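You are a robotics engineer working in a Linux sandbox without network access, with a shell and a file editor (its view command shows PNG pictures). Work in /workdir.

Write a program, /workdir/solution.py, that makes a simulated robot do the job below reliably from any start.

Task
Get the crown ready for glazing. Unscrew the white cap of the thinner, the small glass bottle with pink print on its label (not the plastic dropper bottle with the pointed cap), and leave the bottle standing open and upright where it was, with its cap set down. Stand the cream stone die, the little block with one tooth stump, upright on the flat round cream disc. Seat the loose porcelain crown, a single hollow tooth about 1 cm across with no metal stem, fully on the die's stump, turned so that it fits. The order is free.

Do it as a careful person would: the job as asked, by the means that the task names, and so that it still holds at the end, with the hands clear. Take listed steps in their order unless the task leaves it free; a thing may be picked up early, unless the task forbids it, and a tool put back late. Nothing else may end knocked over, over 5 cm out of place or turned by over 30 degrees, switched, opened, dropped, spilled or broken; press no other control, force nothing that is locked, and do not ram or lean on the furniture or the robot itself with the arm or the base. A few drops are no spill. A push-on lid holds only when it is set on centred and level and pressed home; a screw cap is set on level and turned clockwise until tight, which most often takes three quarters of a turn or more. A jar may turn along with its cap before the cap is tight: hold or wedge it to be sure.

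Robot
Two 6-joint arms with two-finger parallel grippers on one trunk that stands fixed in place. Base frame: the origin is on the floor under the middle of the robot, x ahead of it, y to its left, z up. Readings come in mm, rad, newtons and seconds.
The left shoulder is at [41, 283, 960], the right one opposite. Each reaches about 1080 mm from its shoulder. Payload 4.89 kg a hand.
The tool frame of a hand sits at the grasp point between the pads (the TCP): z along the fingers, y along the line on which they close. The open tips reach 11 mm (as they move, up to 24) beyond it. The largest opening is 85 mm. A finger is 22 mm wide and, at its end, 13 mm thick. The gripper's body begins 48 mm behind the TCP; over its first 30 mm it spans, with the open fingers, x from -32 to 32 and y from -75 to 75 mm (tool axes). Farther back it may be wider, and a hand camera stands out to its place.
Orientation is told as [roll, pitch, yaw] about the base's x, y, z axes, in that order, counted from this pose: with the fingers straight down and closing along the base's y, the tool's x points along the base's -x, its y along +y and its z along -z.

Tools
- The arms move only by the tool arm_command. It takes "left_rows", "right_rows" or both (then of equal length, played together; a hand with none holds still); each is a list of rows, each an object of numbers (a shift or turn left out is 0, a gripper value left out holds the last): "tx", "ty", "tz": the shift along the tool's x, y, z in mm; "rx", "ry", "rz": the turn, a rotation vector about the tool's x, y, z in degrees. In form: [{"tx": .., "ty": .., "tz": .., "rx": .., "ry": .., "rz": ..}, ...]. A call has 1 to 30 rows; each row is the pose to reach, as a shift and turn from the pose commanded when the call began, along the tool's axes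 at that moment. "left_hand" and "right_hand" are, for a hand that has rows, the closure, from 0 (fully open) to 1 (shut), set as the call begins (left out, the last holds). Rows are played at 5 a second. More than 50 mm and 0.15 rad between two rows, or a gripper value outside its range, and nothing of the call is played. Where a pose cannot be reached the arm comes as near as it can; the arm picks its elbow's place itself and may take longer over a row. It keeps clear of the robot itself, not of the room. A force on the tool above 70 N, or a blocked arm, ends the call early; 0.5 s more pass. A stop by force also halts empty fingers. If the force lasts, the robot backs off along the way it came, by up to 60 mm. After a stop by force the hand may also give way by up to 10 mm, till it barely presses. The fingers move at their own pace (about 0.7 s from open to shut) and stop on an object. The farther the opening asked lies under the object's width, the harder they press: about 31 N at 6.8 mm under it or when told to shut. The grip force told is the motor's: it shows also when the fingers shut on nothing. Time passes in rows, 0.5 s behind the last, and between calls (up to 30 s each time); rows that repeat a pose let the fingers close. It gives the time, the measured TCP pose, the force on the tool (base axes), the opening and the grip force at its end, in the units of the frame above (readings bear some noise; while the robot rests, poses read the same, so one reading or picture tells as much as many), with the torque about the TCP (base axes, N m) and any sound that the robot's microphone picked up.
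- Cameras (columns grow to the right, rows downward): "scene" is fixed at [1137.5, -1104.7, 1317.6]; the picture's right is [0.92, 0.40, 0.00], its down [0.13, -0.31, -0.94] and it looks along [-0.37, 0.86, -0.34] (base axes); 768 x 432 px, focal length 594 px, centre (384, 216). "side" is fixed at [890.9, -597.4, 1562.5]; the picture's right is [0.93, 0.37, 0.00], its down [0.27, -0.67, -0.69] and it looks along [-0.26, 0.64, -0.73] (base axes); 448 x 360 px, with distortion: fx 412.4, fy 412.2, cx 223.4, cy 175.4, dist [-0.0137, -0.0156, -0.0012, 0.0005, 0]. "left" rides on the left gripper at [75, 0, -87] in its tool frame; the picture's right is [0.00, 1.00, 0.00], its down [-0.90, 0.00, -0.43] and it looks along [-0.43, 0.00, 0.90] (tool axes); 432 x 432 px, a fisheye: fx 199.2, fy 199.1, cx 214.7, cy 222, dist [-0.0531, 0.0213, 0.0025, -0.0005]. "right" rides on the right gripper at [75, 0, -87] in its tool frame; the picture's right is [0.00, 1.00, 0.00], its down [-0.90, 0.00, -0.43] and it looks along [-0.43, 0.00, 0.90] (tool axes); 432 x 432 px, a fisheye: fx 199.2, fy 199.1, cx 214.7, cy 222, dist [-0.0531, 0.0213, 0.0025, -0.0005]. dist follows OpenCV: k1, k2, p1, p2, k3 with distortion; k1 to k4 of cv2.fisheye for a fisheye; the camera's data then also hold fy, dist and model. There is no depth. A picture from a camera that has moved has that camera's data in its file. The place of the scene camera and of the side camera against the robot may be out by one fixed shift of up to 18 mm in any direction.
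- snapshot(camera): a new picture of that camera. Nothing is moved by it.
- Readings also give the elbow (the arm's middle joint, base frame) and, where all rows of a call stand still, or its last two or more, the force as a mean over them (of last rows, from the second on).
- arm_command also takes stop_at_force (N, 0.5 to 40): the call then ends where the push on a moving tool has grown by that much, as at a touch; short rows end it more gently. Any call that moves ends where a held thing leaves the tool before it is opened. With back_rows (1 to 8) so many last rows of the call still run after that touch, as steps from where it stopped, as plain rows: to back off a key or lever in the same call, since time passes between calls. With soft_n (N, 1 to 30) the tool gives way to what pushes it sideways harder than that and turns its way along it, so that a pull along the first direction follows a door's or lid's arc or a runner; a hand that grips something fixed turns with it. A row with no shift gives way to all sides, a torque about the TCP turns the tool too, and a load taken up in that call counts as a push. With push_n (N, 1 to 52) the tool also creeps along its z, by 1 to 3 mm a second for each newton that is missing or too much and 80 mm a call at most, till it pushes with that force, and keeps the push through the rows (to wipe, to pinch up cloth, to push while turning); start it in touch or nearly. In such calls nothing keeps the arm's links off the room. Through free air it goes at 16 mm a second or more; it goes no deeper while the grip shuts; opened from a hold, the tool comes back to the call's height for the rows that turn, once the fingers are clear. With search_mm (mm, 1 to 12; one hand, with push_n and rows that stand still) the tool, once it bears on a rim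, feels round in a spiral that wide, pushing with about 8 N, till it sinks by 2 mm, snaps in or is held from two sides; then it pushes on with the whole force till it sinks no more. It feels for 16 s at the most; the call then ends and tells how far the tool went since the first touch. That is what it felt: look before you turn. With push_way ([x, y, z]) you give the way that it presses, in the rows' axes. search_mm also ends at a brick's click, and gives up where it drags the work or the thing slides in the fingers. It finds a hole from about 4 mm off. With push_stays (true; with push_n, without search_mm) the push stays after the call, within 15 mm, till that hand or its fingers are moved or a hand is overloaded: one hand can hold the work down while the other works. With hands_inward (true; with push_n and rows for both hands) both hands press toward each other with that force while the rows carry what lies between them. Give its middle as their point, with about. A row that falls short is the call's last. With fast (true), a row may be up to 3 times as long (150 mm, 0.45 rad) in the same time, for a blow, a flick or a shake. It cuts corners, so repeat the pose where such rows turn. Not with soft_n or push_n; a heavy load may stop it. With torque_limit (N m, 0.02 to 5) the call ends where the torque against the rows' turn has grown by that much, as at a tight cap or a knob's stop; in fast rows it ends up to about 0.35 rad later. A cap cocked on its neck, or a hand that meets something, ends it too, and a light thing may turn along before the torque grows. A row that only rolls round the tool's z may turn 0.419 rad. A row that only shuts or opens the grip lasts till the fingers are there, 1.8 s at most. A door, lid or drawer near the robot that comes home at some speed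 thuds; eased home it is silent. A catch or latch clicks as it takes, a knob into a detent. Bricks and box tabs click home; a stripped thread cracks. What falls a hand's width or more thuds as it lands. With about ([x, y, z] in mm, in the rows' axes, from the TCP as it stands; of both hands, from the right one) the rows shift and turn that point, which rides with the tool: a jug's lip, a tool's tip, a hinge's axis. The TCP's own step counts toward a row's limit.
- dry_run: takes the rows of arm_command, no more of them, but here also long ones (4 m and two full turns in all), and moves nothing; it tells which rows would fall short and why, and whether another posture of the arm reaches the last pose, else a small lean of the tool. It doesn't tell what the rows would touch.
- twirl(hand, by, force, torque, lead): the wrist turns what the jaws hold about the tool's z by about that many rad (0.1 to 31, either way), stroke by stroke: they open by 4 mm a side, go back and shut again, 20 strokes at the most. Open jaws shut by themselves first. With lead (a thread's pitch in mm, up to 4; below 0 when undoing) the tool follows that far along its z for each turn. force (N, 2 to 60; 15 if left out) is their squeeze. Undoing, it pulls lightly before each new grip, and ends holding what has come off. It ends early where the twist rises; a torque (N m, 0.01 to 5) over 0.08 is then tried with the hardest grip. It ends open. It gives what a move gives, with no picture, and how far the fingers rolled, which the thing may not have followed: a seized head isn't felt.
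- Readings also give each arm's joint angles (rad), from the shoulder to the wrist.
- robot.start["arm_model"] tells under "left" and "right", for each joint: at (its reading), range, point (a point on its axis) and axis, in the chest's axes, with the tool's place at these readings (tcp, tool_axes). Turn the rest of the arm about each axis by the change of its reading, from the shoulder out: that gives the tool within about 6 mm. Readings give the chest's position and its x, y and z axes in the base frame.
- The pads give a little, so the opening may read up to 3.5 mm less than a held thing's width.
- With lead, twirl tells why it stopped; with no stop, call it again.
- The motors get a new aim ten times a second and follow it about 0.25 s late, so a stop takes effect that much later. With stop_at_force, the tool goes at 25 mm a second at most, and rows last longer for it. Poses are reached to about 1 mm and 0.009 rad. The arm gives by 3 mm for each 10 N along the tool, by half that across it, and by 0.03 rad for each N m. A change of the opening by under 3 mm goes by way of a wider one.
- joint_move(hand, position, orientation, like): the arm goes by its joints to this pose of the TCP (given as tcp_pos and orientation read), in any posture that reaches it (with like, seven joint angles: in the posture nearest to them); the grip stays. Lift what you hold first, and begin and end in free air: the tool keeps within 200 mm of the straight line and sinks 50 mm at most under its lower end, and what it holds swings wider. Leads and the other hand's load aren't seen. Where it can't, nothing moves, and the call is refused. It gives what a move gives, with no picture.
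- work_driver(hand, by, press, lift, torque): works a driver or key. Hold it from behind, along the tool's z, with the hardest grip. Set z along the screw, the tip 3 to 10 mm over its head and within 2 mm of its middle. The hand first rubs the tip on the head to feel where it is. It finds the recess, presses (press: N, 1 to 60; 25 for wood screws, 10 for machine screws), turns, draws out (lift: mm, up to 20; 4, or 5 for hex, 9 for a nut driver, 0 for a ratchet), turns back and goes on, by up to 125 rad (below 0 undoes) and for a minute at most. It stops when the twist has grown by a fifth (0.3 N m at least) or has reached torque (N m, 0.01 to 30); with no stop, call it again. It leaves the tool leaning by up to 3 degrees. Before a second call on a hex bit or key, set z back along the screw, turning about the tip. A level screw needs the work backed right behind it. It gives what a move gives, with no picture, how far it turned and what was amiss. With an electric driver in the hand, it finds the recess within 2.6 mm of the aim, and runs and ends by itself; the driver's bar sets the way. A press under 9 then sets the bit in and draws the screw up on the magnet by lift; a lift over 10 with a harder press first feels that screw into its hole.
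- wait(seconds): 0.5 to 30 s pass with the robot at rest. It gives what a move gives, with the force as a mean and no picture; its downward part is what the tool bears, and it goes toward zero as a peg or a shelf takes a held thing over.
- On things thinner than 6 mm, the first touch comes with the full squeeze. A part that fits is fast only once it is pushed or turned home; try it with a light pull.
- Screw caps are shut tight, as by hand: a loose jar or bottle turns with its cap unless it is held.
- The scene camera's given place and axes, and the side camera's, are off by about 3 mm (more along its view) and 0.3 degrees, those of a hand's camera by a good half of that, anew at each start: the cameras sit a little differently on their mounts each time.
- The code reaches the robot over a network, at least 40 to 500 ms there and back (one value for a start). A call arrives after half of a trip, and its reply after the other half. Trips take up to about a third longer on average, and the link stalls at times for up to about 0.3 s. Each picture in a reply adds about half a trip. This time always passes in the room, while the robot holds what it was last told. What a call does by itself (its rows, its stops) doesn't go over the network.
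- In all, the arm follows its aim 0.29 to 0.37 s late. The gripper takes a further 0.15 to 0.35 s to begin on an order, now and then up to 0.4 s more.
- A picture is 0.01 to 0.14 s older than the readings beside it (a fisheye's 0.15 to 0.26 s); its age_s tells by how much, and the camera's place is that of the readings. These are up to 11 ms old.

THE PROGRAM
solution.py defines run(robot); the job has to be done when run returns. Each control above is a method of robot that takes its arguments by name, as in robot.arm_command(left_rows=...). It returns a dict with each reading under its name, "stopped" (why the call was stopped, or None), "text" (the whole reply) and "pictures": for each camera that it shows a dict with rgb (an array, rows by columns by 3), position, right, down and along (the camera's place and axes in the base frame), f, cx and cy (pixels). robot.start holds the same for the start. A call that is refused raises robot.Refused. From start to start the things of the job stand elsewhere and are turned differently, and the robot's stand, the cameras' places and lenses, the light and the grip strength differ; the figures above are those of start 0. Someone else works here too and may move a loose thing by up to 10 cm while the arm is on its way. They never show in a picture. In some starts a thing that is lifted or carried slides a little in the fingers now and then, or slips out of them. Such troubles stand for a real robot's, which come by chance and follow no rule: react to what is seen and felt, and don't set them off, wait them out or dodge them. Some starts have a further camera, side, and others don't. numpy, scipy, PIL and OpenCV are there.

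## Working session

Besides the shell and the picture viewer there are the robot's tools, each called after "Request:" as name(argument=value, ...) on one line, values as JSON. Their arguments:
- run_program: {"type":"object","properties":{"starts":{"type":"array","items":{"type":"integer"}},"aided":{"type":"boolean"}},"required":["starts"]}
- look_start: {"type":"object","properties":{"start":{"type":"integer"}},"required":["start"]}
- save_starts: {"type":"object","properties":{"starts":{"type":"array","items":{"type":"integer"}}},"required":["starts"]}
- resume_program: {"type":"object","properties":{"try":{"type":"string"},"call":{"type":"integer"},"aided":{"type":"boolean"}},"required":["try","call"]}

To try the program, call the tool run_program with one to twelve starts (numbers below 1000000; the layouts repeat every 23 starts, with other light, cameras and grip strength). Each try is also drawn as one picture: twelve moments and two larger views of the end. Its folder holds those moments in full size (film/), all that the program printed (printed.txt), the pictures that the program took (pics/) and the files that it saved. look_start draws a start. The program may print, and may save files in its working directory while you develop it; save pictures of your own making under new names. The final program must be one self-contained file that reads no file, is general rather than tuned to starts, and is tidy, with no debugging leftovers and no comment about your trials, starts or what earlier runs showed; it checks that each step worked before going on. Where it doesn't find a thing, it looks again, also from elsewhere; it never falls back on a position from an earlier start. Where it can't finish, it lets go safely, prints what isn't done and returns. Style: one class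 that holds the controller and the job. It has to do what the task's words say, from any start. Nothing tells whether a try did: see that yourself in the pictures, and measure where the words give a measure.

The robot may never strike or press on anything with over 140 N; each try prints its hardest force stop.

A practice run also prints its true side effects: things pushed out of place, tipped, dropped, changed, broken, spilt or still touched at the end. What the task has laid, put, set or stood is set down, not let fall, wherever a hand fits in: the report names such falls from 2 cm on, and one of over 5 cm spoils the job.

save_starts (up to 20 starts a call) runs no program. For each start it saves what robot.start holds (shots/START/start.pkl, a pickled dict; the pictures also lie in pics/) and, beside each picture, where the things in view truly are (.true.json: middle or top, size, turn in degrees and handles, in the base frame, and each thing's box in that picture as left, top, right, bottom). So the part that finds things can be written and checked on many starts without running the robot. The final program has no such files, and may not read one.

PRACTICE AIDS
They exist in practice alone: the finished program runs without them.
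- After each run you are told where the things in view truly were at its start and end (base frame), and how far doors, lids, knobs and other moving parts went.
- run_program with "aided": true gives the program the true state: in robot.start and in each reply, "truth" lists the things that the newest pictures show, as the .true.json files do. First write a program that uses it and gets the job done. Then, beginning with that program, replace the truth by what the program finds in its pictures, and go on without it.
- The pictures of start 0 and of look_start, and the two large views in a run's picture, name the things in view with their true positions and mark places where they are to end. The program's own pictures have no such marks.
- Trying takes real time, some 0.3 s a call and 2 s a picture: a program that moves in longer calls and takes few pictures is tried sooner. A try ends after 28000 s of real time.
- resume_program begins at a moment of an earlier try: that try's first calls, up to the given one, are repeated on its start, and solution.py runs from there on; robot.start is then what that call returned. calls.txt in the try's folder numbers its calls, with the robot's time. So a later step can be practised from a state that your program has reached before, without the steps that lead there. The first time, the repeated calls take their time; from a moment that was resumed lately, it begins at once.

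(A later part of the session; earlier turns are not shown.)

```bash
cd /workdir; ls; wc -l job.py dev.py; cat job.py | head -420
```

```text
bench.py
c005.npy
cal1.py
clutter0.pkl
core.py
d1.py
d2.py
d3.py
d4.py
dev.py
dev0.py
e1.py
e2.py
e3.py
e4.py
e5.py
edge1.py
f1.out
f2.out
fake.out
fake.py
job.py
kin1.py
lampfit.py
lib.py
m1.py
m2.py
mont.py
mosaic.py
off1.py
pics
r1.py
runs
s1.py
s2.py
s2mask.py
s3.py
s4.py
s5.py
s6.py
shots
show.py
solution.py
st1.py
start0
sv1.py
v
vis.py
  957 job.py
   61 dev.py
 1018 total
"""Get the crown ready for glazing: seat it on the die, stand the die on the disc, open the thinner.

Lengths are in mm and angles in degrees. A hand's pose is [x, y, z, yaw, tilt]: the fingers point
down, leaning by tilt toward yaw, and close across that direction. A thing's place is [x, y, yaw].
"""
import itertools

import cv2
import numpy as np
from scipy.spatial.transform import Rotation

SHOULDERS = {"left": np.array([60.0, 420.0]), "right": np.array([60.0, -420.0])}
CAMERA = np.array([75.0, 0.0, -87.0])
LEFT_REST = np.array([330.0, 380.0, 1000.0, 0.0, 0.0])
WRIST_BACK = 242.0      # from the TCP to the middle of the wrist
WRIST_REACH = 897.0     # from the shoulder to the wrist, seen from above
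TIP = 24.0              # from the TCP to the tips of nearly shut fingers
NARROW = 28.0           # the right hand's usual opening
CRUISE = 54.0           # the TCP's height over the bench: clears low things and stays under the lamp

DIE_OUTLINE = np.array([
    (-20.8, -16), (-10, -15.7), (-5, -16.3), (1, -17.7), (8, -18.2), (16.5, -19), (16.5, -16), (18.5, -15),
    (18.5, -10), (19.5, -4.5), (16.7, -1), (16, 4.5), (14.5, 9), (12.8, 13), (10, 13.3), (7, 17), (2.5, 18.3),
    (-2, 16.3), (-6, 16), (-10, 15), (-13, 15.5), (-13.5, 13), (-17, 9.5), (-18, 5.5), (-21.5, 2.5), (-22, -1),
    (-21, -5.5), (-21.5, -8), (-20, -11)])
STUMP = np.array([-9.0, 3.7])           # in the die's own axes; the crown fits when both have one yaw
STUMP_FOOT = 18.0
SEATED_TOP = 28.0       # the top of the seated crown over the die's foot
CROWN_GRIP = 1.5        # the finger tips' height over the crown's lower rim
CAP_PITCH = 4.0
DIE_GRIPS = [(np.array([1.5, 0.3]), -7, 35.5), (np.array([-1.3, -4.0]), 90, 41.5)]    # middle, turn, width
FISSURES = np.array([90, 0, 180, -60, -120])

# radius and height bound a thing; layers are (height, scale) of its rim; level is the height it is
# measured at; blob is (height, a radius it fills, a radius it does not fill) in a view from above.
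SHAPES = {
    "crown": dict(radius=5.0, height=10.0, level=7.0, blob=(6, 2, 8), layers=[(0, 0.72), (3, 0.9), (6.5, 1), (9, 0.75)]),
    "die": dict(radius=25.0, height=25.0, level=12.0, blob=(12, 10, 26), layers=[(0, 0.93), (12, 1)]),
    "disc": dict(radius=28.0, height=8.0, level=8.0, blob=(8, 22, 34), layers=[(0, 1), (8, 1)]),
    "bottle": dict(radius=12.5, height=67.0, level=50.0, blob=(66, 6, 16),
                   layers=[(3, 1), (10, 1), (17, 1), (24, 1), (31, 1), (38, 1), (44, 1), (66.5, 0.76)]),
    "open bottle": dict(radius=12.5, height=64.0, level=50.0,
                        layers=[(3, 1), (10, 1), (17, 1), (24, 1), (31, 1), (38, 1), (44, 1), (63.5, 0.55)]),
    "cap": dict(radius=9.5, height=14.0, level=14.0, layers=[(0, 1), (14, 1)]),
}


class Job:
    def __init__(self, robot):
        self.robot = robot
        self.state = dict(robot.start)
        self.at = {hand: np.r_[self.state[hand + "_tcp_pos"], 0.0, 0.0] for hand in SHOULDERS}
        self.aim = {hand: self.measured(hand) for hand in SHOULDERS}    # what rows are counted from
        self.rests = dict.fromkeys(SHOULDERS, 0)
        self.inland = self.edge = self.top = 0.0    # the bench: yaw and distance of its front edge, height
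        self.things = {}
        self.foot = dict.fromkeys(SHAPES, 0.0)
        self.crown_leads = []
        self.clutter = np.zeros((0, 4))
        self.held = None
        self.left_way = []
        self.done = set()
        self.surveys = 0
        self.mount_rows = [np.c_[np.diag(1 / np.array([1.5, 1.5, 2.0, 0.003, 0.003, 0.003])), np.zeros(6)]]
        self.mount = np.zeros(6)

    # ------------------------------------------------------------------ geometry

    @staticmethod
    def heading(yaw):
        return np.stack([np.cos(np.radians(yaw)), np.sin(np.radians(yaw))], axis=-1)

    @staticmethod
    def bearing(offset):
        return np.degrees(np.arctan2(offset[1], offset[0]))

    @staticmethod
    def wrap(angle):
        return (angle + 180) % 360 - 180

    def turned(self, points, yaw):
        return points @ self.heading(np.array([yaw, yaw + 90]))

    @staticmethod
    def axes(pose):
        return Rotation.from_euler("ZY", [pose[3], -pose[4]], degrees=True).as_matrix() * [-1, 1, -1]

    def pose(self, place, height, yaw, tilt, beyond=TIP):
        """The pose that puts the point `beyond` the TCP at this place and height over the bench."""
        pose = np.r_[place[:2], self.top + height, yaw, tilt]
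        pose[:3] -= beyond * self.axes(pose)[:, 2]
        return pose

    @staticmethod
    def raised(pose, by):
        return pose + [0, 0, by, 0, 0]

    def spot(self, along, inland):
        """A point given along the bench's front edge and inland from it."""
        return (np.multiply.outer(along, self.heading(self.inland - 90))
                + np.multiply.outer(self.edge + inland, self.heading(self.inland)))

    def along(self, place):
        return place[:2] @ self.heading(self.inland - 90)

    def depth(self, place):
        return place[:2] @ self.heading(self.inland) - self.edge

    # ------------------------------------------------------------------ planning

    def body(self, pose, opening):
        """The hand as balls: centres and radii."""
        tip, half = np.interp(opening, [20, 43, 85], [TIP, 22, 11]), opening / 2
        side = [(x, half + 6.5, tip - back, 7) for x in (-5, 5) for back in (7, 18, 29)]
        side += [(0, half + 15, tip - 44, 13), (0, half / 2 + 36, -38, 15), (0, 54, -58, 21), (0, 48, -85, 24)]
        balls = np.array(side + [(x, -y, z, r) for x, y, z, r in side] + [
            (0, 0, -80, 36), (80, 0, -99, 19), (50, 0, -110, 18), (-43, 0, -106, 24), (0, 0, -140, 48), (0, 0, -200, 48)])
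        return pose[:3] + balls[:, :3] @ self.axes(pose).T, balls[:, 3]

    def reaches(self, hand, pose):
        offset = (pose[:3] - WRIST_BACK * self.axes(pose)[:, 2])[:2] - SHOULDERS[hand]
        return np.linalg.norm(offset) < WRIST_REACH and abs(pose[3] - self.bearing(offset) + 10) < 162

    def room(self, hand, poses, opening=None, apart_from=()):
        """The least gap, up to 12 mm, between the hand with its load and what stands on the bench."""
        opening = self.state[hand + "_grip_width"] if opening is None else opening
        centres, radii = map(np.concatenate, zip(*(self.body(pose, opening) for pose in poses)))
        if hand == "right" and self.held:
            ring = self.heading(np.arange(0, 720, 45)) * (SHAPES[self.held]["radius"] - 3) * np.repeat([[1], [0.4]], 8, axis=0)
            load = [pose[:3] + TIP * self.axes(pose)[:, 2] + np.r_[point, 0] for pose in poses for point in ring]
            centres, radii = np.r_[centres, load], np.r_[radii, np.full(len(load), 3)]
        known = [(*place[:2], SHAPES[kind]["radius"], self.foot[kind] + self.standing(kind))
                 for kind, place in self.things.items() if kind != self.held and kind not in apart_from]
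        gaps = [12.0]
        for posts, floor in ((np.reshape(known, (-1, 4)), -np.inf), (self.clutter, 2.5)):
            posts = posts[((posts[:, :2] > centres[:, :2].min(0) - 90) & (posts[:, :2] < centres[:, :2].max(0) + 90)).all(1)]
            for centre, radius in zip(centres, radii):
                aside = np.linalg.norm(posts[:, :2] - centre[:2], axis=1) - posts[:, 2]
                gap = np.hypot(aside.clip(0), (centre[2] - self.top - posts[:, 3]).clip(0)).min(initial=99) - radius
                gaps.append(max(gap, floor + gap / 100))
        return min(gaps)

    def stays_low(self, pose):
        """Whether the wrist keeps under the lamp; it may rise only at the bench's edge, the bottle and the disc."""
        wrist = pose[:3] - WRIST_BACK * self.axes(pose)[:, 2]
        return wrist[2] < self.top + CRUISE + WRIST_BACK + 2 or self.depth(wrist) < 45 or any(
            np.linalg.norm(wrist[:2] - place[:2]) < {"bottle": 150, "open bottle": 150, "disc": 90}.get(kind, 0)
            for kind, place in self.things.items())

    @staticmethod
    def spread(corners, step=40.0):
        """Rows through the corners, slowing at the start and the end of each leg."""
        poses = []
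        for a, b in zip(corners, corners[1:]):
            size = max(np.linalg.norm((b - a)[:3]) / step, np.linalg.norm((b - a)[3:]) / 7.5)
            share = np.linspace(0, 1, int(size * 1.25) + 2)[1:]
            poses += list(a + np.outer(share - np.sin(2 * np.pi * share) / (8 * np.pi), b - a))
        return poses

    def routes(self, start, goal):
        """Ways from start to goal: straight across if that is free, else round by the bench's edge."""
        def lifted(pose, least):
            return np.r_[pose[:2], max(pose[2], least), pose[3:]]

        def gate(pose, like, shift):
            return np.r_[self.spot(self.along(pose) + shift, -30), like[2:]]

        for least in (min(start[2], goal[2]), self.top + CRUISE, self.top + 110):
            first, last = lifted(start, least), lifted(goal, least)
            yield [first, last, goal]
            yield [first, np.r_[first[:2], last[2:]], last, goal]
            yield [first, np.r_[last[:2], first[2:]], last, goal]
            for out, back in itertools.product((0, -130, 130), repeat=2):
                yield [first, gate(first, first, out), gate(last, last, back), last, goal]

    # ------------------------------------------------------------------ motion

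    def call(self, name, **arguments):
        reply = getattr(self.robot, name)(**arguments)
        self.state.update(reply)
        return reply

    def measured(self, hand):
        turn = Rotation.from_euler("xyz", self.state[hand + "_orientation"]).as_matrix() * [-1, 1, -1]
        return np.array(self.state[hand + "_tcp_pos"], float), turn

    def rows(self, hand, poses):
        (place, turn), last, rows = self.aim[hand], np.zeros(3), []
        for pose in poses:
            short = Rotation.from_matrix(turn.T @ self.axes(pose)).as_rotvec(degrees=True)
            long = short * (1 - 360 / max(np.linalg.norm(short), 1))
            last = long if np.linalg.norm(long - last) < np.linalg.norm(short - last) - 90 else short
            rows.append(dict(zip(("tx", "ty", "tz", "rx", "ry", "rz"), np.r_[(pose[:3] - place) @ turn, last].tolist())))
        return rows

    def take_reading(self, hand):
        """Go on from where the hand is, after it has been stopped or has given way."""
        place, turn = self.aim[hand] = self.measured(hand)
        yaw = self.at[hand][3] + self.wrap(self.bearing([turn[1, 1], -turn[0, 1]]) - self.at[hand][3])
        self.at[hand], self.rests[hand] = np.r_[place, yaw, self.bearing(-turn[2, ::-2])], 0

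    def play(self, hand, poses, **options):
        """Play the poses; False if the arm stopped or fell short."""
        for first in range(0, len(poses), 30):
            part = poses[first:first + 30]
            reply = self.call("arm_command", **{hand + "_rows": self.rows(hand, part)}, **options)
            place, turn = self.measured(hand)
            if (reply["stopped"] or np.linalg.norm(place - part[-1][:3]) > 12
                    or Rotation.from_matrix(turn.T @ self.axes(part[-1])).magnitude() > 0.06):
                self.at[hand] = min(part, key=lambda pose: np.linalg.norm(pose[:3] - place)
                                    + 100 * np.linalg.norm(self.axes(pose) - turn))
                self.take_reading(hand)
                return False
            self.at[hand], self.aim[hand] = part[-1], (part[-1][:3], self.axes(part[-1]))
        return True

    def move(self, hand, *corners, step=40.0, **options):
        if not self.play(hand, self.spread([self.at[hand], *corners], step), **options):
            raise RuntimeError(f"the {hand} arm was stopped on its way ({self.state['stopped']})")

    def feel(self, hand, goal, force=3.0, step=1.5):
        """Creep toward the goal; True if something was met."""
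        count = int(np.linalg.norm((goal - self.at[hand])[:3]) / step) + 1
        return not self.play(hand, list(np.linspace(self.at[hand], goal, count + 1)[1:]), stop_at_force=force)

    def can_follow(self, hand, poses):
        rows = self.rows(hand, poses[::-(len(poses) // 30 + 1)][::-1])
        return "every row is in reach" in self.robot.dry_run(**{hand + "_rows": rows})["text"]

    def try_travel(self, hand, goal):
        """Take the hand to the goal by the first free way that the arm can follow; False if there is none."""
        wanted = min(self.room(hand, [self.at[hand]]), self.room(hand, [goal]), 7.0) - 0.5
        tight = []
        for corners in self.routes(self.at[hand], goal):
            corners = [b for a, b in zip([self.at[hand]] + corners, corners) if np.abs(b - a).max() > 0.01]
            if not corners:
                return True
            poses = self.spread([self.at[hand], *corners], 20)
            room = self.room(hand, poses) if all(self.stays_low(pose) for pose in poses) else -np.inf
            if room < wanted:
                tight.append((room, corners, poses))
            elif self.can_follow(hand, poses):
                self.move(hand, *corners)
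                return True
        for room, corners, poses in sorted(tight, key=lambda way: -way[0]):
            if room > 2 and self.can_follow(hand, poses):
                self.move(hand, *corners)
                return True
        return False

    def travel(self, hand, goal):
        if not self.try_travel(hand, goal):
            raise RuntimeError(f"there is no free way for the {hand} hand")

    def settle(self, hand):
        """Let the hand come to rest in free air, and average its small misses into the aim."""
        for _ in range(5):
            before = self.measured(hand)[0]
            self.call("wait", seconds=0.5)
            if np.linalg.norm(self.measured(hand)[0] - before) < 0.25:
                break
        self.rests[hand] = min(self.rests[hand] + 1, 5)
        (place, turn), (aim, aimed) = self.measured(hand), self.aim[hand]
        self.aim[hand] = aim + (place - aim) / self.rests[hand], turn if self.rests[hand] == 1 else aimed

    def grip(self, hand, opening):
        self.call("arm_command", **{hand + "_rows": [{}] * 3, hand + "_hand": 1 - opening / 85})
        return self.state[hand + "_grip_width"]

    # ------------------------------------------------------------------ pictures

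    def look(self, hand="right"):
        self.settle(hand)
        picture = dict(self.call("snapshot", camera=hand)["pictures"][hand])
        picture["frame"] = np.array([picture["right"], picture["down"], picture["along"]])
        picture["light"] = picture["rgb"][..., 1:].mean(axis=2).astype(np.float32)
        free = cv2.circle(np.zeros(picture["light"].shape, np.uint8), (216, 216), 205, 1, -1)
        for centre, radius in zip(*self.body(self.at[hand], self.state[hand + "_grip_width"])):
            offset = centre - picture["position"]
            if offset @ picture["along"] > 30:
                size = picture["f"] * (radius + 2) / np.linalg.norm(offset)
                cv2.circle(free, self.pixels(picture, centre).astype(int).tolist(), int(size), 0, -1)
        picture["free"] = free
        return picture

    @staticmethod
    def pixels(picture, points):
        local = (points - picture["position"]) @ picture["frame"].T
        aside = np.linalg.norm(local[..., :2], axis=-1, keepdims=True) + 1e-9
        angle = np.arctan2(aside, local[..., 2:])
        flat = local[..., :2] / aside * angle * np.polyval([*picture["dist"][::-1], 1], angle ** 2)
        return (flat * [picture["f"], picture["fy"]] + [picture["cx"], picture["cy"]]).astype(np.float32)

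    @staticmethod
    def rays(picture, pixels):
        flat = (pixels - [picture["cx"], picture["cy"]]) / [picture["f"], picture["fy"]]
        angle = bent = np.linalg.norm(flat, axis=-1, keepdims=True) + 1e-9
        for _ in range(8):
            angle = bent / np.polyval([*picture["dist"][::-1], 1], angle ** 2)
        local = np.concatenate([flat * np.sin(angle) / bent, np.cos(angle)], axis=-1)
        return local @ np.array([picture["right"], picture["down"], picture["along"]])

    def from_above(self, picture, grid, height, layer="light"):
        """The picture laid on a level grid of places, and where on it the view is free."""
        points = np.dstack([grid, np.full(grid.shape[:2], self.top + height)])
        pixels, offset = self.pixels(picture, points), points - picture["position"]
        steep = np.linalg.norm(offset[..., :2], axis=-1) < -1.7 * offset[..., 2]
        return (cv2.remap(picture[layer], pixels, None, cv2.INTER_CUBIC).clip(0),
                cv2.remap(picture["free"], pixels, None, cv2.INTER_NEAREST) * steep)

    @staticmethod
    def wood(rgb):
        return cv2.inRange(cv2.cvtColor(cv2.GaussianBlur(rgb, (3, 3), 0), cv2.COLOR_RGB2HSV), (5, 110, 60), (19, 255, 255))

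    def find_edge(self, pictures):
        """Fit the line, and roughly the height, of the bench's wooden front edge to two pictures."""
        borders = []
        for picture in pictures:
            wood = self.wood(picture["rgb"])
            soft = cv2.GaussianBlur(wood.astype(np.float32), (0, 0), 1.5)
            rim = wood > cv2.erode(wood, None)
            inward = np.stack([cv2.Sobel(soft, -1, 1, 0)[rim], cv2.Sobel(soft, -1, 0, 1)[rim]], axis=1)
            inward /= np.linalg.norm(inward, axis=1, keepdims=True) + 1e-6
            pixels = np.argwhere(rim)[:, ::-1]
            rays = np.array([self.rays(picture, pixels + shift) for shift in (0, inward[:, ::-1] * [-1, 1], -inward)])
            rays = rays[:, rays[0, :, 2] < -0.5]
            here, onward, outward = rays[..., :2] / -rays[..., 2:]
            normal = (onward - here)[:, ::-1] * [-1, 1]
            normal *= np.sign(((outward - here) * normal).sum(axis=1, keepdims=True))
            borders.append((picture["position"], here, normal / (np.linalg.norm(normal, axis=1, keepdims=True) + 1e-12)))
        best, bins = (0, 0, 0, 0), np.arange(150, 800, 3.0)
        for yaw in range(-90, 91):
            inland = self.heading(yaw)
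            slopes = [(eye, here[normal @ inland > 0.9] @ inland) for eye, here, normal in borders]
            if min(len(slope) for _, slope in slopes) < 30:
                continue
            for top in range(650, 900, 5):
                votes = np.prod([np.convolve(np.histogram(eye[:2] @ inland + slope * (eye[2] - top), bins)[0], [1, 1, 1], "same")
                                 for eye, slope in slopes], axis=0)
                best = max(best, (votes.max(), yaw, bins[votes.argmax()] + 1.5, top))
        _, self.inland, self.edge, self.top = best
        return best[0] > 2000

    def rim(self, kind):
        if kind == "die":
            loop = np.r_[DIE_OUTLINE, DIE_OUTLINE[:1]]
            run = np.r_[0, np.linalg.norm(np.diff(loop, axis=0), axis=1).cumsum()]
            return np.stack([np.interp(np.linspace(0, run[-1], 72, endpoint=False), run, side) for side in loop.T], axis=1)
        ring = self.heading(np.arange(0, 360, 10))
        power = 3 if kind == "crown" else 2
        return SHAPES[kind]["radius"] * ring / np.linalg.norm(ring, power, axis=1, keepdims=True)

    def marks(self, kind, place, eye):
        """Where a thing's outline and grooves show from the eye: points round its middle, normals, groove flags."""
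        shape, floor = SHAPES[kind], self.top + self.foot[kind]
        offset = eye[:2] - place[:2]

        def shown(points, height):
            return offset + (points - offset) * (eye[2] - floor - shape["level"]) / (eye[2] - floor - height)

        rim = self.turned(self.rim(kind), place[2] if kind in ("die", "crown") else self.bearing(offset))
        normals = (np.roll(rim, -1, axis=0) - np.roll(rim, 1, axis=0))[:, ::-1] * [1, -1]
        normals /= np.linalg.norm(normals, axis=1, keepdims=True)
        points = np.array([shown(rim * scale, height) for height, scale in shape["layers"]])
        outward = (points * normals).sum(axis=-1)
        outermost = outward > outward.max(axis=0) - (0.3 if "bottle" in kind else 1e-6)
        points, normals = points[outermost], np.broadcast_to(normals, points.shape)[outermost]
        edges = len(points)
        if kind == "crown":
            yaws, radii = np.repeat(FISSURES, 5) + place[2], np.tile(np.linspace(1.4, 3.6, 5), 5)
            points = np.r_[points, shown(self.heading(yaws) * radii[:, None], 8.3)]
            normals = np.r_[normals, self.heading(yaws + 90)]
        return points, normals, np.arange(len(points)) >= edges

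    def match(self, picture, kind, guess, reach):
        """Fit a thing's shape to one picture near the guess. Gives its place, a score from 0 to 1,
        and by how much that beats every other way of turning it."""
        eye, level = picture["position"], self.foot[kind] + SHAPES[kind]["level"]
        cell = 0.6 * np.linalg.norm(eye - np.r_[guess[:2], self.top + level]) / picture["f"]
        yaws = guess[2] + (np.arange(0, 360, 6.0) if kind in ("die", "crown") else np.zeros(1))
        models = [(points * scale, normals, groove)
                  for points, normals, groove in (self.marks(kind, np.r_[guess[:2], yaw], eye) for yaw in yaws)
                  for scale in (0.955, 1, 1.045)]
        span = int(reach / cell) + 1
        half = int(max(np.abs(model[0]).max() for model in models) / cell) + span + 12
        line = np.arange(-half, half + 1) * cell
        light, free = self.from_above(picture, guess[:2] + np.dstack(np.meshgrid(line, line, indexing="ij")), level)
        light = np.log(light + 15)
        light = (cv2.GaussianBlur(light, (0, 0), 0.8) - cv2.GaussianBlur(light, (0, 0), 8)) * free

        def strength(inner, middle, outer, groove):
            return np.where(groove, 2 * (inner + outer - 2 * middle), np.maximum(inner - outer, 0.7 * (outer - inner)))

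        windows = np.lib.stride_tricks.sliding_window_view(light, (2 * span + 1,) * 2)
        scores = np.array([
            np.tanh(strength(*(windows[tuple(np.round(points / cell + out * normals).astype(int).T + half - span)]
                               for out in (-2.5, 0, 2.5)), groove[:, None, None]) / 0.3).mean(axis=0)
            for points, normals, groove in models]).reshape(len(yaws), 3, 2 * span + 1, -1)
        turn, size, row, column = np.unravel_index(scores.argmax(), scores.shape)
        place = np.r_[guess[:2] + (np.array([row, column]) - span) * cell, yaws[turn]]
        swell = 0.035 * (size - 1) * SHAPES[kind]["radius"]
        steps = np.arange(-5, 5.1, 0.5)
        for _ in range(4):
            points, normals, groove = self.marks(kind, place, eye)
            centres = (points + place[:2] - guess[:2] + normals * swell * ~groove[:, None]) / cell + half
            probes = [centres[:, None] + normals[:, None] * (steps + side * (1.5 + groove[:, None]))[..., None] for side in (-1, 0, 1)]
            profile = strength(*(cv2.remap(light, probe[..., ::-1].astype(np.float32), None, cv2.INTER_LINEAR)
                                 for probe in probes), groove[:, None]).clip(1e-6)
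            best = (profile * np.exp(-steps ** 2 / 18)).argmax(axis=1)
            peak = profile[np.arange(len(best)), best]
            crest = (profile - 0.6 * peak[:, None]).clip(0) * (np.abs(steps - steps[best, None]) <= 3)
            miss = crest @ steps / crest.sum(axis=1)
            weight = np.tanh(peak / 0.2) / np.hypot(1, miss / 1.2)
            slopes = np.c_[normals, np.radians(points[:, 0] * normals[:, 1] - points[:, 1] * normals[:, 0]), ~groove]
            change = np.linalg.lstsq(np.r_[slopes * weight[:, None], np.diag([0.01, 0.01, 0.01, 0.7])],
                                     np.r_[miss * cell * weight, 0, 0, 0, -0.7 * swell], rcond=None)[0]
            place, swell = place + change[:3], swell + change[3]
        rivals = scores[np.abs(self.wrap(yaws - yaws[turn])) > 30]
        return place, scores.max(), scores.max() - rivals.max(initial=0)
```

```bash
cd /workdir; sed -n 420,700p job.py
```

```text
    def lever(self, picture, kind, place):
        """How a measured place shifts with each of the six errors of the camera's mount."""
        ray = np.r_[place[:2], self.top + self.foot[kind] + SHAPES[kind]["level"]] - picture["position"]
        moves = np.r_[picture["frame"], np.cross(picture["frame"], ray)].T
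        return moves[:2] - np.outer(ray[:2] / ray[2], moves[2])

    def combine(self, kind, sightings, noise):
        """Merge the sightings of one thing, and learn the camera's mount from how they differ.
        Gives None if they do not agree."""
        places = np.array([place for _, place in sightings])
        table = np.array([np.c_[self.lever(picture, kind, place), -place[:2]] for picture, place in sightings])
        rows = self.mount_rows + [(table - table.mean(axis=0)).reshape(-1, 7) / noise]
        stack = np.concatenate(rows)
        mount = np.linalg.lstsq(stack[:, :6], stack[:, 6], rcond=None)[0]
        points = places[:, :2] + table[..., :6] @ mount
        turns = self.wrap(places[:, 2] - places[0, 2]) * (kind in ("die", "crown"))
        if np.linalg.norm(points - points.mean(axis=0), axis=1).max() > 4 * noise or np.ptp(turns) > 14:
            return None
        self.mount_rows, self.mount = rows, mount
        return np.r_[points.mean(axis=0), self.wrap(places[0, 2] + turns.mean())]

    @staticmethod
    def kernel(radius, hole=-1.0):
        line = np.arange(-int(radius), int(radius) + 1)
        distance = np.hypot(line, line[:, None])
        return ((distance <= radius) & (distance > hole)).astype(np.uint8)

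    def blobs(self, pictures, kind, count):
        """Places where several pictures show something bright of this thing's size, best first."""
        height, inner, outer = SHAPES[kind]["blob"]
        cell = 1.0 if kind == "crown" else 2.0
        stations = [self.along(picture["position"]) for picture in pictures]
        grid = self.spot(*np.meshgrid(np.arange(min(stations) - 150, max(stations) + 150, cell), np.arange(-50, 330, cell)))
        total, views = 0, 0.5
        for picture in pictures:
            light, free = self.from_above(picture, grid, self.foot[kind] + height)
            light = cv2.GaussianBlur(np.log(light + 15), (0, 0), 1)
            rise = light - cv2.morphologyEx(light, cv2.MORPH_OPEN, self.kernel(outer / cell))
            score = cv2.erode(rise, self.kernel(inner / cell))
            if kind == "crown":     # it is cream and lies alone; a shade tab has a stem beside it
                rgb = self.from_above(picture, grid, height, "rgb")[0] + 15.0
                cream = cv2.GaussianBlur(np.log(rgb[..., 0] / rgb[..., 2]), (0, 0), 2.5)
                score += 2.5 * (cream - cv2.blur(cream, (31, 31))).clip(-0.2, 0.1) - 1.3 * cv2.dilate(rise, self.kernel(21, 12))
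            free = cv2.erode(free.astype(np.uint8), self.kernel(outer / cell))
            total, views = total + free * cv2.dilate(np.tanh(score / 0.8), self.kernel(3 / cell)), views + free
        score, found = cv2.GaussianBlur(total / views, (0, 0), 1.5), []
        for other, place in self.things.items():
            score[np.linalg.norm(grid - place[:2], axis=-1) < SHAPES[other]["radius"] + 3] = -1
        for _ in range(count):
            best = grid.reshape(-1, 2)[score.argmax()]
            found.append(np.r_[best, 0.0])
            score[np.linalg.norm(grid - best, axis=-1) < 1.5 * outer] = -1
        return found

    def pinkness(self, picture, place):
        """The share of pink in what the picture shows of a bottle's label at this place."""
        across = self.heading(self.bearing(place[:2] - picture["position"][:2]) + 90)
        points = np.array([[np.r_[place[:2] + side * across, self.top + height] for side in range(-9, 10, 2)]
                           for height in range(10, 52, 2)])
        red, green, blue = cv2.remap(picture["rgb"], self.pixels(picture, points), None, cv2.INTER_LINEAR).T + 5.0
        tint = np.log(red / green) - np.percentile(np.log(red / green), 20)
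        return np.mean((tint > 0.15) & (blue > 0.85 * green))

    def recognise(self, pictures, kind):
        """The place of the blob that fits the thing's shape best, or None."""
        best_score, best = 0.68, None
        for guess in self.blobs(pictures, kind, 8):
            near = sorted(pictures, key=lambda picture: np.linalg.norm(picture["position"][:2] - guess[:2]))[:4]
            fits = sorted(((picture, *self.match(picture, kind, guess, 9)) for picture in near), key=lambda fit: -fit[2])[:2]
            places = [place[:2] + self.lever(picture, kind, place) @ self.mount for picture, place, _, _ in fits]
            score = (fits[0][2] + fits[1][2]) / 2
            pink = kind != "bottle" or max(self.pinkness(picture, place) for picture, place, _, _ in fits) > 0.04
            if score > best_score and pink and np.linalg.norm(places[0] - places[1]) < 10:
                best_score, best = score, np.r_[np.mean(places, axis=0), max(fits, key=lambda fit: fit[3])[1][2]]
        return best

    def map_clutter(self, pictures):
        """Bound the height of all else: a point is empty if some picture shows bare bench through it."""
        grid = self.spot(*np.meshgrid(np.arange(-100, 1300, 10.0), np.arange(15, 450, 10.0)))
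        heights = np.full(grid.shape[:2], 160.0)
        for height in (100, 70, 45, 28, 14, 3):
            for picture in pictures:
                rgb, free = self.from_above(picture, grid, height, "rgb")
                bright, dim = rgb.max(axis=2), rgb.min(axis=2)
                limit = min(2 * np.median(bright[free > 0]), 170)
                bare = (free > 0) & (bright < limit) & (bright - dim < 0.3 * bright + 6)
                heights[bare] = np.minimum(heights[bare], height)
        for kind, place in self.things.items():
            heights[np.linalg.norm(grid - place[:2], axis=-1) < SHAPES[kind]["radius"] + 20] = 0
        self.clutter = np.dstack([grid, np.full_like(heights, 6), heights])[heights > 3]

    # ------------------------------------------------------------------ finding things

    def stations(self):
        """Poses over the bench's edge from which the right hand's camera overlooks the work, from right to left."""
        inland, height = [(30, 150), (-20, 130), (0, 190)][self.surveys % 3]
        span = [along for along in range(0, 1200, 10)
                if np.linalg.norm(self.spot(along, inland) - SHOULDERS["right"]) < 865 and self.spot(along, inland)[1] < 170]
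        poses = []
        for index, along in enumerate(np.linspace(span[-1] + CAMERA[0], span[0] - CAMERA[0], 8 + self.surveys % 2)):
            side = 1 if index < 3 else -1
            poses.append(np.r_[self.spot(along - side * CAMERA[0], inland), self.top + height, self.inland + 90 * side, 0])
        return poses

    def touch_bench(self, pictures):
        """Measure the bench's height with the finger tips, at a free stretch of its wooden edge."""
        here = self.along(self.at["right"])
        grid = self.spot(*np.meshgrid(here + np.arange(-40, 341, 4.0), [-13.0]))
        wood = np.max([self.from_above(dict(picture, wood=self.wood(picture["rgb"])), grid, 0, "wood")[0][0] > 127
                       for picture in pictures[-3:]], axis=0)
        place = grid[0, 10 + np.convolve(wood, np.ones(21), "valid").argmax()]
        self.move("right", self.pose(place, 60, self.at["right"][3], 0), right_hand=1)
        if not self.feel("right", self.pose(place, -50, self.at["right"][3], 0), step=4):
            raise RuntimeError("the bench was not felt where it was seen")
        self.top = self.state["right_tcp_pos"][2] - TIP
        self.move("right", self.raised(self.at["right"], CRUISE), right_hand=1 - NARROW / 85)

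    def survey(self):
        """Overlook the bench and note where the things are that have yet to be handled."""
        stations, pictures = self.stations(), []
        if self.surveys:
            self.travel("right", stations[0])
        for station in stations:
            self.move("right", station)
            pictures.append(self.look())
        if not self.surveys:
            self.touch_bench(pictures)
        self.surveys += 1
        kinds = [kind for kind in ("die", "disc", "bottle", "crown") if kind not in self.done]
        self.things = {kind: place for kind, place in self.things.items() if kind not in kinds}
        for kind in kinds:
            if kind == "crown":
                place, *self.crown_leads = self.blobs(pictures, kind, 3)
            else:
                place = self.recognise(pictures, kind)
            if place is not None:
                self.things[kind] = place
        self.map_clutter(pictures)

    def viewpoints(self, kind, place):
        """Close poses that look down on a thing from all sides: the three best spread first, then spares."""
        tips = 22 if self.held else self.foot[kind] + self.standing(kind) + 9
        styles = {"crown": [(32, 13)], "die": [(26, 8)], "bottle": [(20, 25)]}.get(kind, []) + [(10, 8), (28, 22), (32, 35)]
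        if self.held:
            styles = [(self.at["right"][4], slant) for slant in (8, 0, 16)]
        options = []
        for yaw in range(-135, 196, 15):
            for rank, (tilt, slant) in enumerate(styles):
                pose = np.r_[0.0, 0.0, 0.0, yaw, tilt]
                centres, radii = self.body(pose, self.state["right_grip_width"])
                eye = self.axes(pose) @ CAMERA
                pose[2] = self.top + tips - (centres[:, 2] - radii).min()
                back = (pose[2] + eye[2] - self.top - self.foot[kind] - SHAPES[kind]["level"]) * np.tan(np.radians(slant))
                pose[:2] = place[:2] - back * self.heading(yaw) - eye[:2]
                room = self.room("right", [pose])
                if self.reaches("right", pose) and self.stays_low(pose) and room > 2.6:
                    options.append((pose, 0.2 * rank + (12 - room) / 12))
                    break
        if len(options) < 3:
            raise RuntimeError(f"the {kind} cannot be looked at closely")
        best = min(itertools.combinations(options, 3), key=lambda three: (
            np.linalg.norm(sum(self.heading(pose[3]) for pose, _ in three)) + sum(cost for _, cost in three)
            + (three[2][0][3] - three[0][0][3]) / 150))
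        poses = [pose for pose, _ in best]
        if abs(poses[2][3] - self.at["right"][3]) < abs(poses[0][3] - self.at["right"][3]):
            poses.reverse()
        for _ in range(3):
            poses.append(max(options, key=lambda option: min(abs(option[0][3] - pose[3]) for pose in poses) - 40 * option[1])[0])
        return poses

    def inspect(self, kind, guess):
        """Measure a thing from close by; None if it is not at the guess, or does not keep still."""
        sightings, misses = [], 0
        for pose in self.viewpoints(kind, guess):
            if not self.try_travel("right", pose):
                continue
            picture = self.look()
            place, score, lead = self.match(picture, kind, guess, 14)
            if score < 0.55 or lead < 0.05:
                misses += 1 if score > 0.55 else 2
                if misses >= 4 + len(sightings):
                    break
                continue
            sightings.append((picture, place))
            for three in itertools.combinations(sightings[:-1], 2):
                found = self.combine(kind, [*three, sightings[-1]], 0.2 if kind in ("die", "crown") else 0.5)
                if found is not None:
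                    return found
        return None

    def locate(self, kind):
        """Measure a thing where it was last seen; if it is not there, overlook the bench again."""
        for attempt in range(4):
            for guess in [self.things.get(kind)] + (self.crown_leads if kind == "crown" and attempt else []):
                place = None if guess is None else self.inspect(kind, guess)
                if place is not None:
                    self.things[kind] = place
                    return place
            if attempt < 3:
                self.survey()
        raise RuntimeError(f"the {kind} was not found")

    def glance(self, kind, place):
        """Where one look from here shows the thing near the place, or None."""
        picture = self.look()
        seen, score, lead = self.match(picture, kind, place, 12)
        if score < 0.55 or lead < 0.05:
            return None
        return np.r_[seen[:2] + self.lever(picture, kind, seen) @ self.mount, seen[2]]

    def confirm(self, kind, within=0.0):
        """Check with a look that a thing has stayed where it was. If it has not, a free hand seeks it."""
        place = self.things.get(kind)
        poses = [] if place is None else self.viewpoints(kind, place)
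        poses.sort(key=lambda pose: abs(pose[3] - self.at["right"][3]))
        for pose in itertools.islice((pose for pose in poses if self.try_travel("right", pose)), 2):
            seen = self.glance(kind, place)
            if seen is not None:
                if np.linalg.norm((seen - place)[:2]) > within or abs(self.wrap(seen[2] - place[2])) > within:
                    self.things[kind] = seen
                return self.things[kind]
        if self.held:
            raise RuntimeError(f"the {kind} is no longer where it was")
        return self.locate(kind)

    # ------------------------------------------------------------------ handling

    def tips(self, hand="right"):
        """The middle of the finger tips, with its height counted from the bench."""
        place, turn = self.measured(hand)
        return place + TIP * turn[:, 2] - [0, 0, self.top]

    def upright_poses(self, place, height, yaws, tilt, opening, apart_from):
        """The reachable poses, among these yaws, with the tips' lower corner at this height, each with its room."""
        poses = [self.pose(place, height + 11 * np.sin(np.radians(tilt)), yaw + whole, tilt)
                 for yaw in self.wrap(np.array(yaws)) for whole in (0, 360)]
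        return [(pose, self.room("right", [pose, self.raised(pose, 15), self.raised(pose, 30)], opening, apart_from))
                for pose in poses if self.reaches("right", pose) and self.reaches("right", self.raised(pose, 30))]

    def pick(self, kind, pose, opening, width):
        above = self.raised(pose, self.standing(kind) + (4 if kind == "crown" else 0.5))
        self.travel("right", above)
        if opening != NARROW:
            self.grip("right", opening)
        self.settle("right")
        if self.feel("right", pose, step=3):
            raise RuntimeError(f"the fingers met something on their way to the {kind}")
        self.held = kind
        if abs(self.grip("right", 0) - width) > 0.1 * width + 1:
            self.release(opening, above)
            raise RuntimeError(f"the {kind} was not where the fingers shut")

    def standing(self, kind):
        return SEATED_TOP if kind == "die" and "crown" in self.done else SHAPES[kind]["height"]

    def release(self, opening, above):
        self.grip("right", opening)
        self.held = None
        self.move("right", above, step=15)

    def set_down(self):
        """Stand what the right hand holds on a bare stretch of bench nearby."""
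        kind, (_, _, _, yaw, tilt) = self.held, self.at["right"]
        radius, options = SHAPES[kind]["radius"], []
        posts = np.r_[self.clutter[:, :3], [(*place[:2], SHAPES[other]["radius"]) for other, place in self.things.items()]]
        for along, inland in itertools.product(self.along(self.tips()) + np.arange(-120, 121, 30), range(50, 190, 30)):
            place = self.spot(along, inland)
            if (np.linalg.norm(posts[:, :2] - place, axis=1) - posts[:, 2]).min() > radius + 40:
                options += [(5 * room - np.linalg.norm(place - self.tips()[:2]) / 10 - abs(pose[3] - yaw) / 10, place, pose)
                            for pose, room in self.upright_poses(place, 0, [yaw, self.inland], tilt, 2 * radius + 15, ())]
        if not options:
            raise RuntimeError(f"there is no free place for the {kind}")
        _, place, pose = max(options, key=lambda option: option[0])
        self.travel("right", self.raised(pose, 16))
        if not self.feel("right", self.raised(pose, -7)):
            raise RuntimeError(f"the {kind} did not meet the bench")
        self.release(max(NARROW, 2 * radius + 5), self.raised(pose, self.standing(kind) + 8))
        self.things[kind] = np.r_[place, 0.0]

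    def crown_height(self):
```

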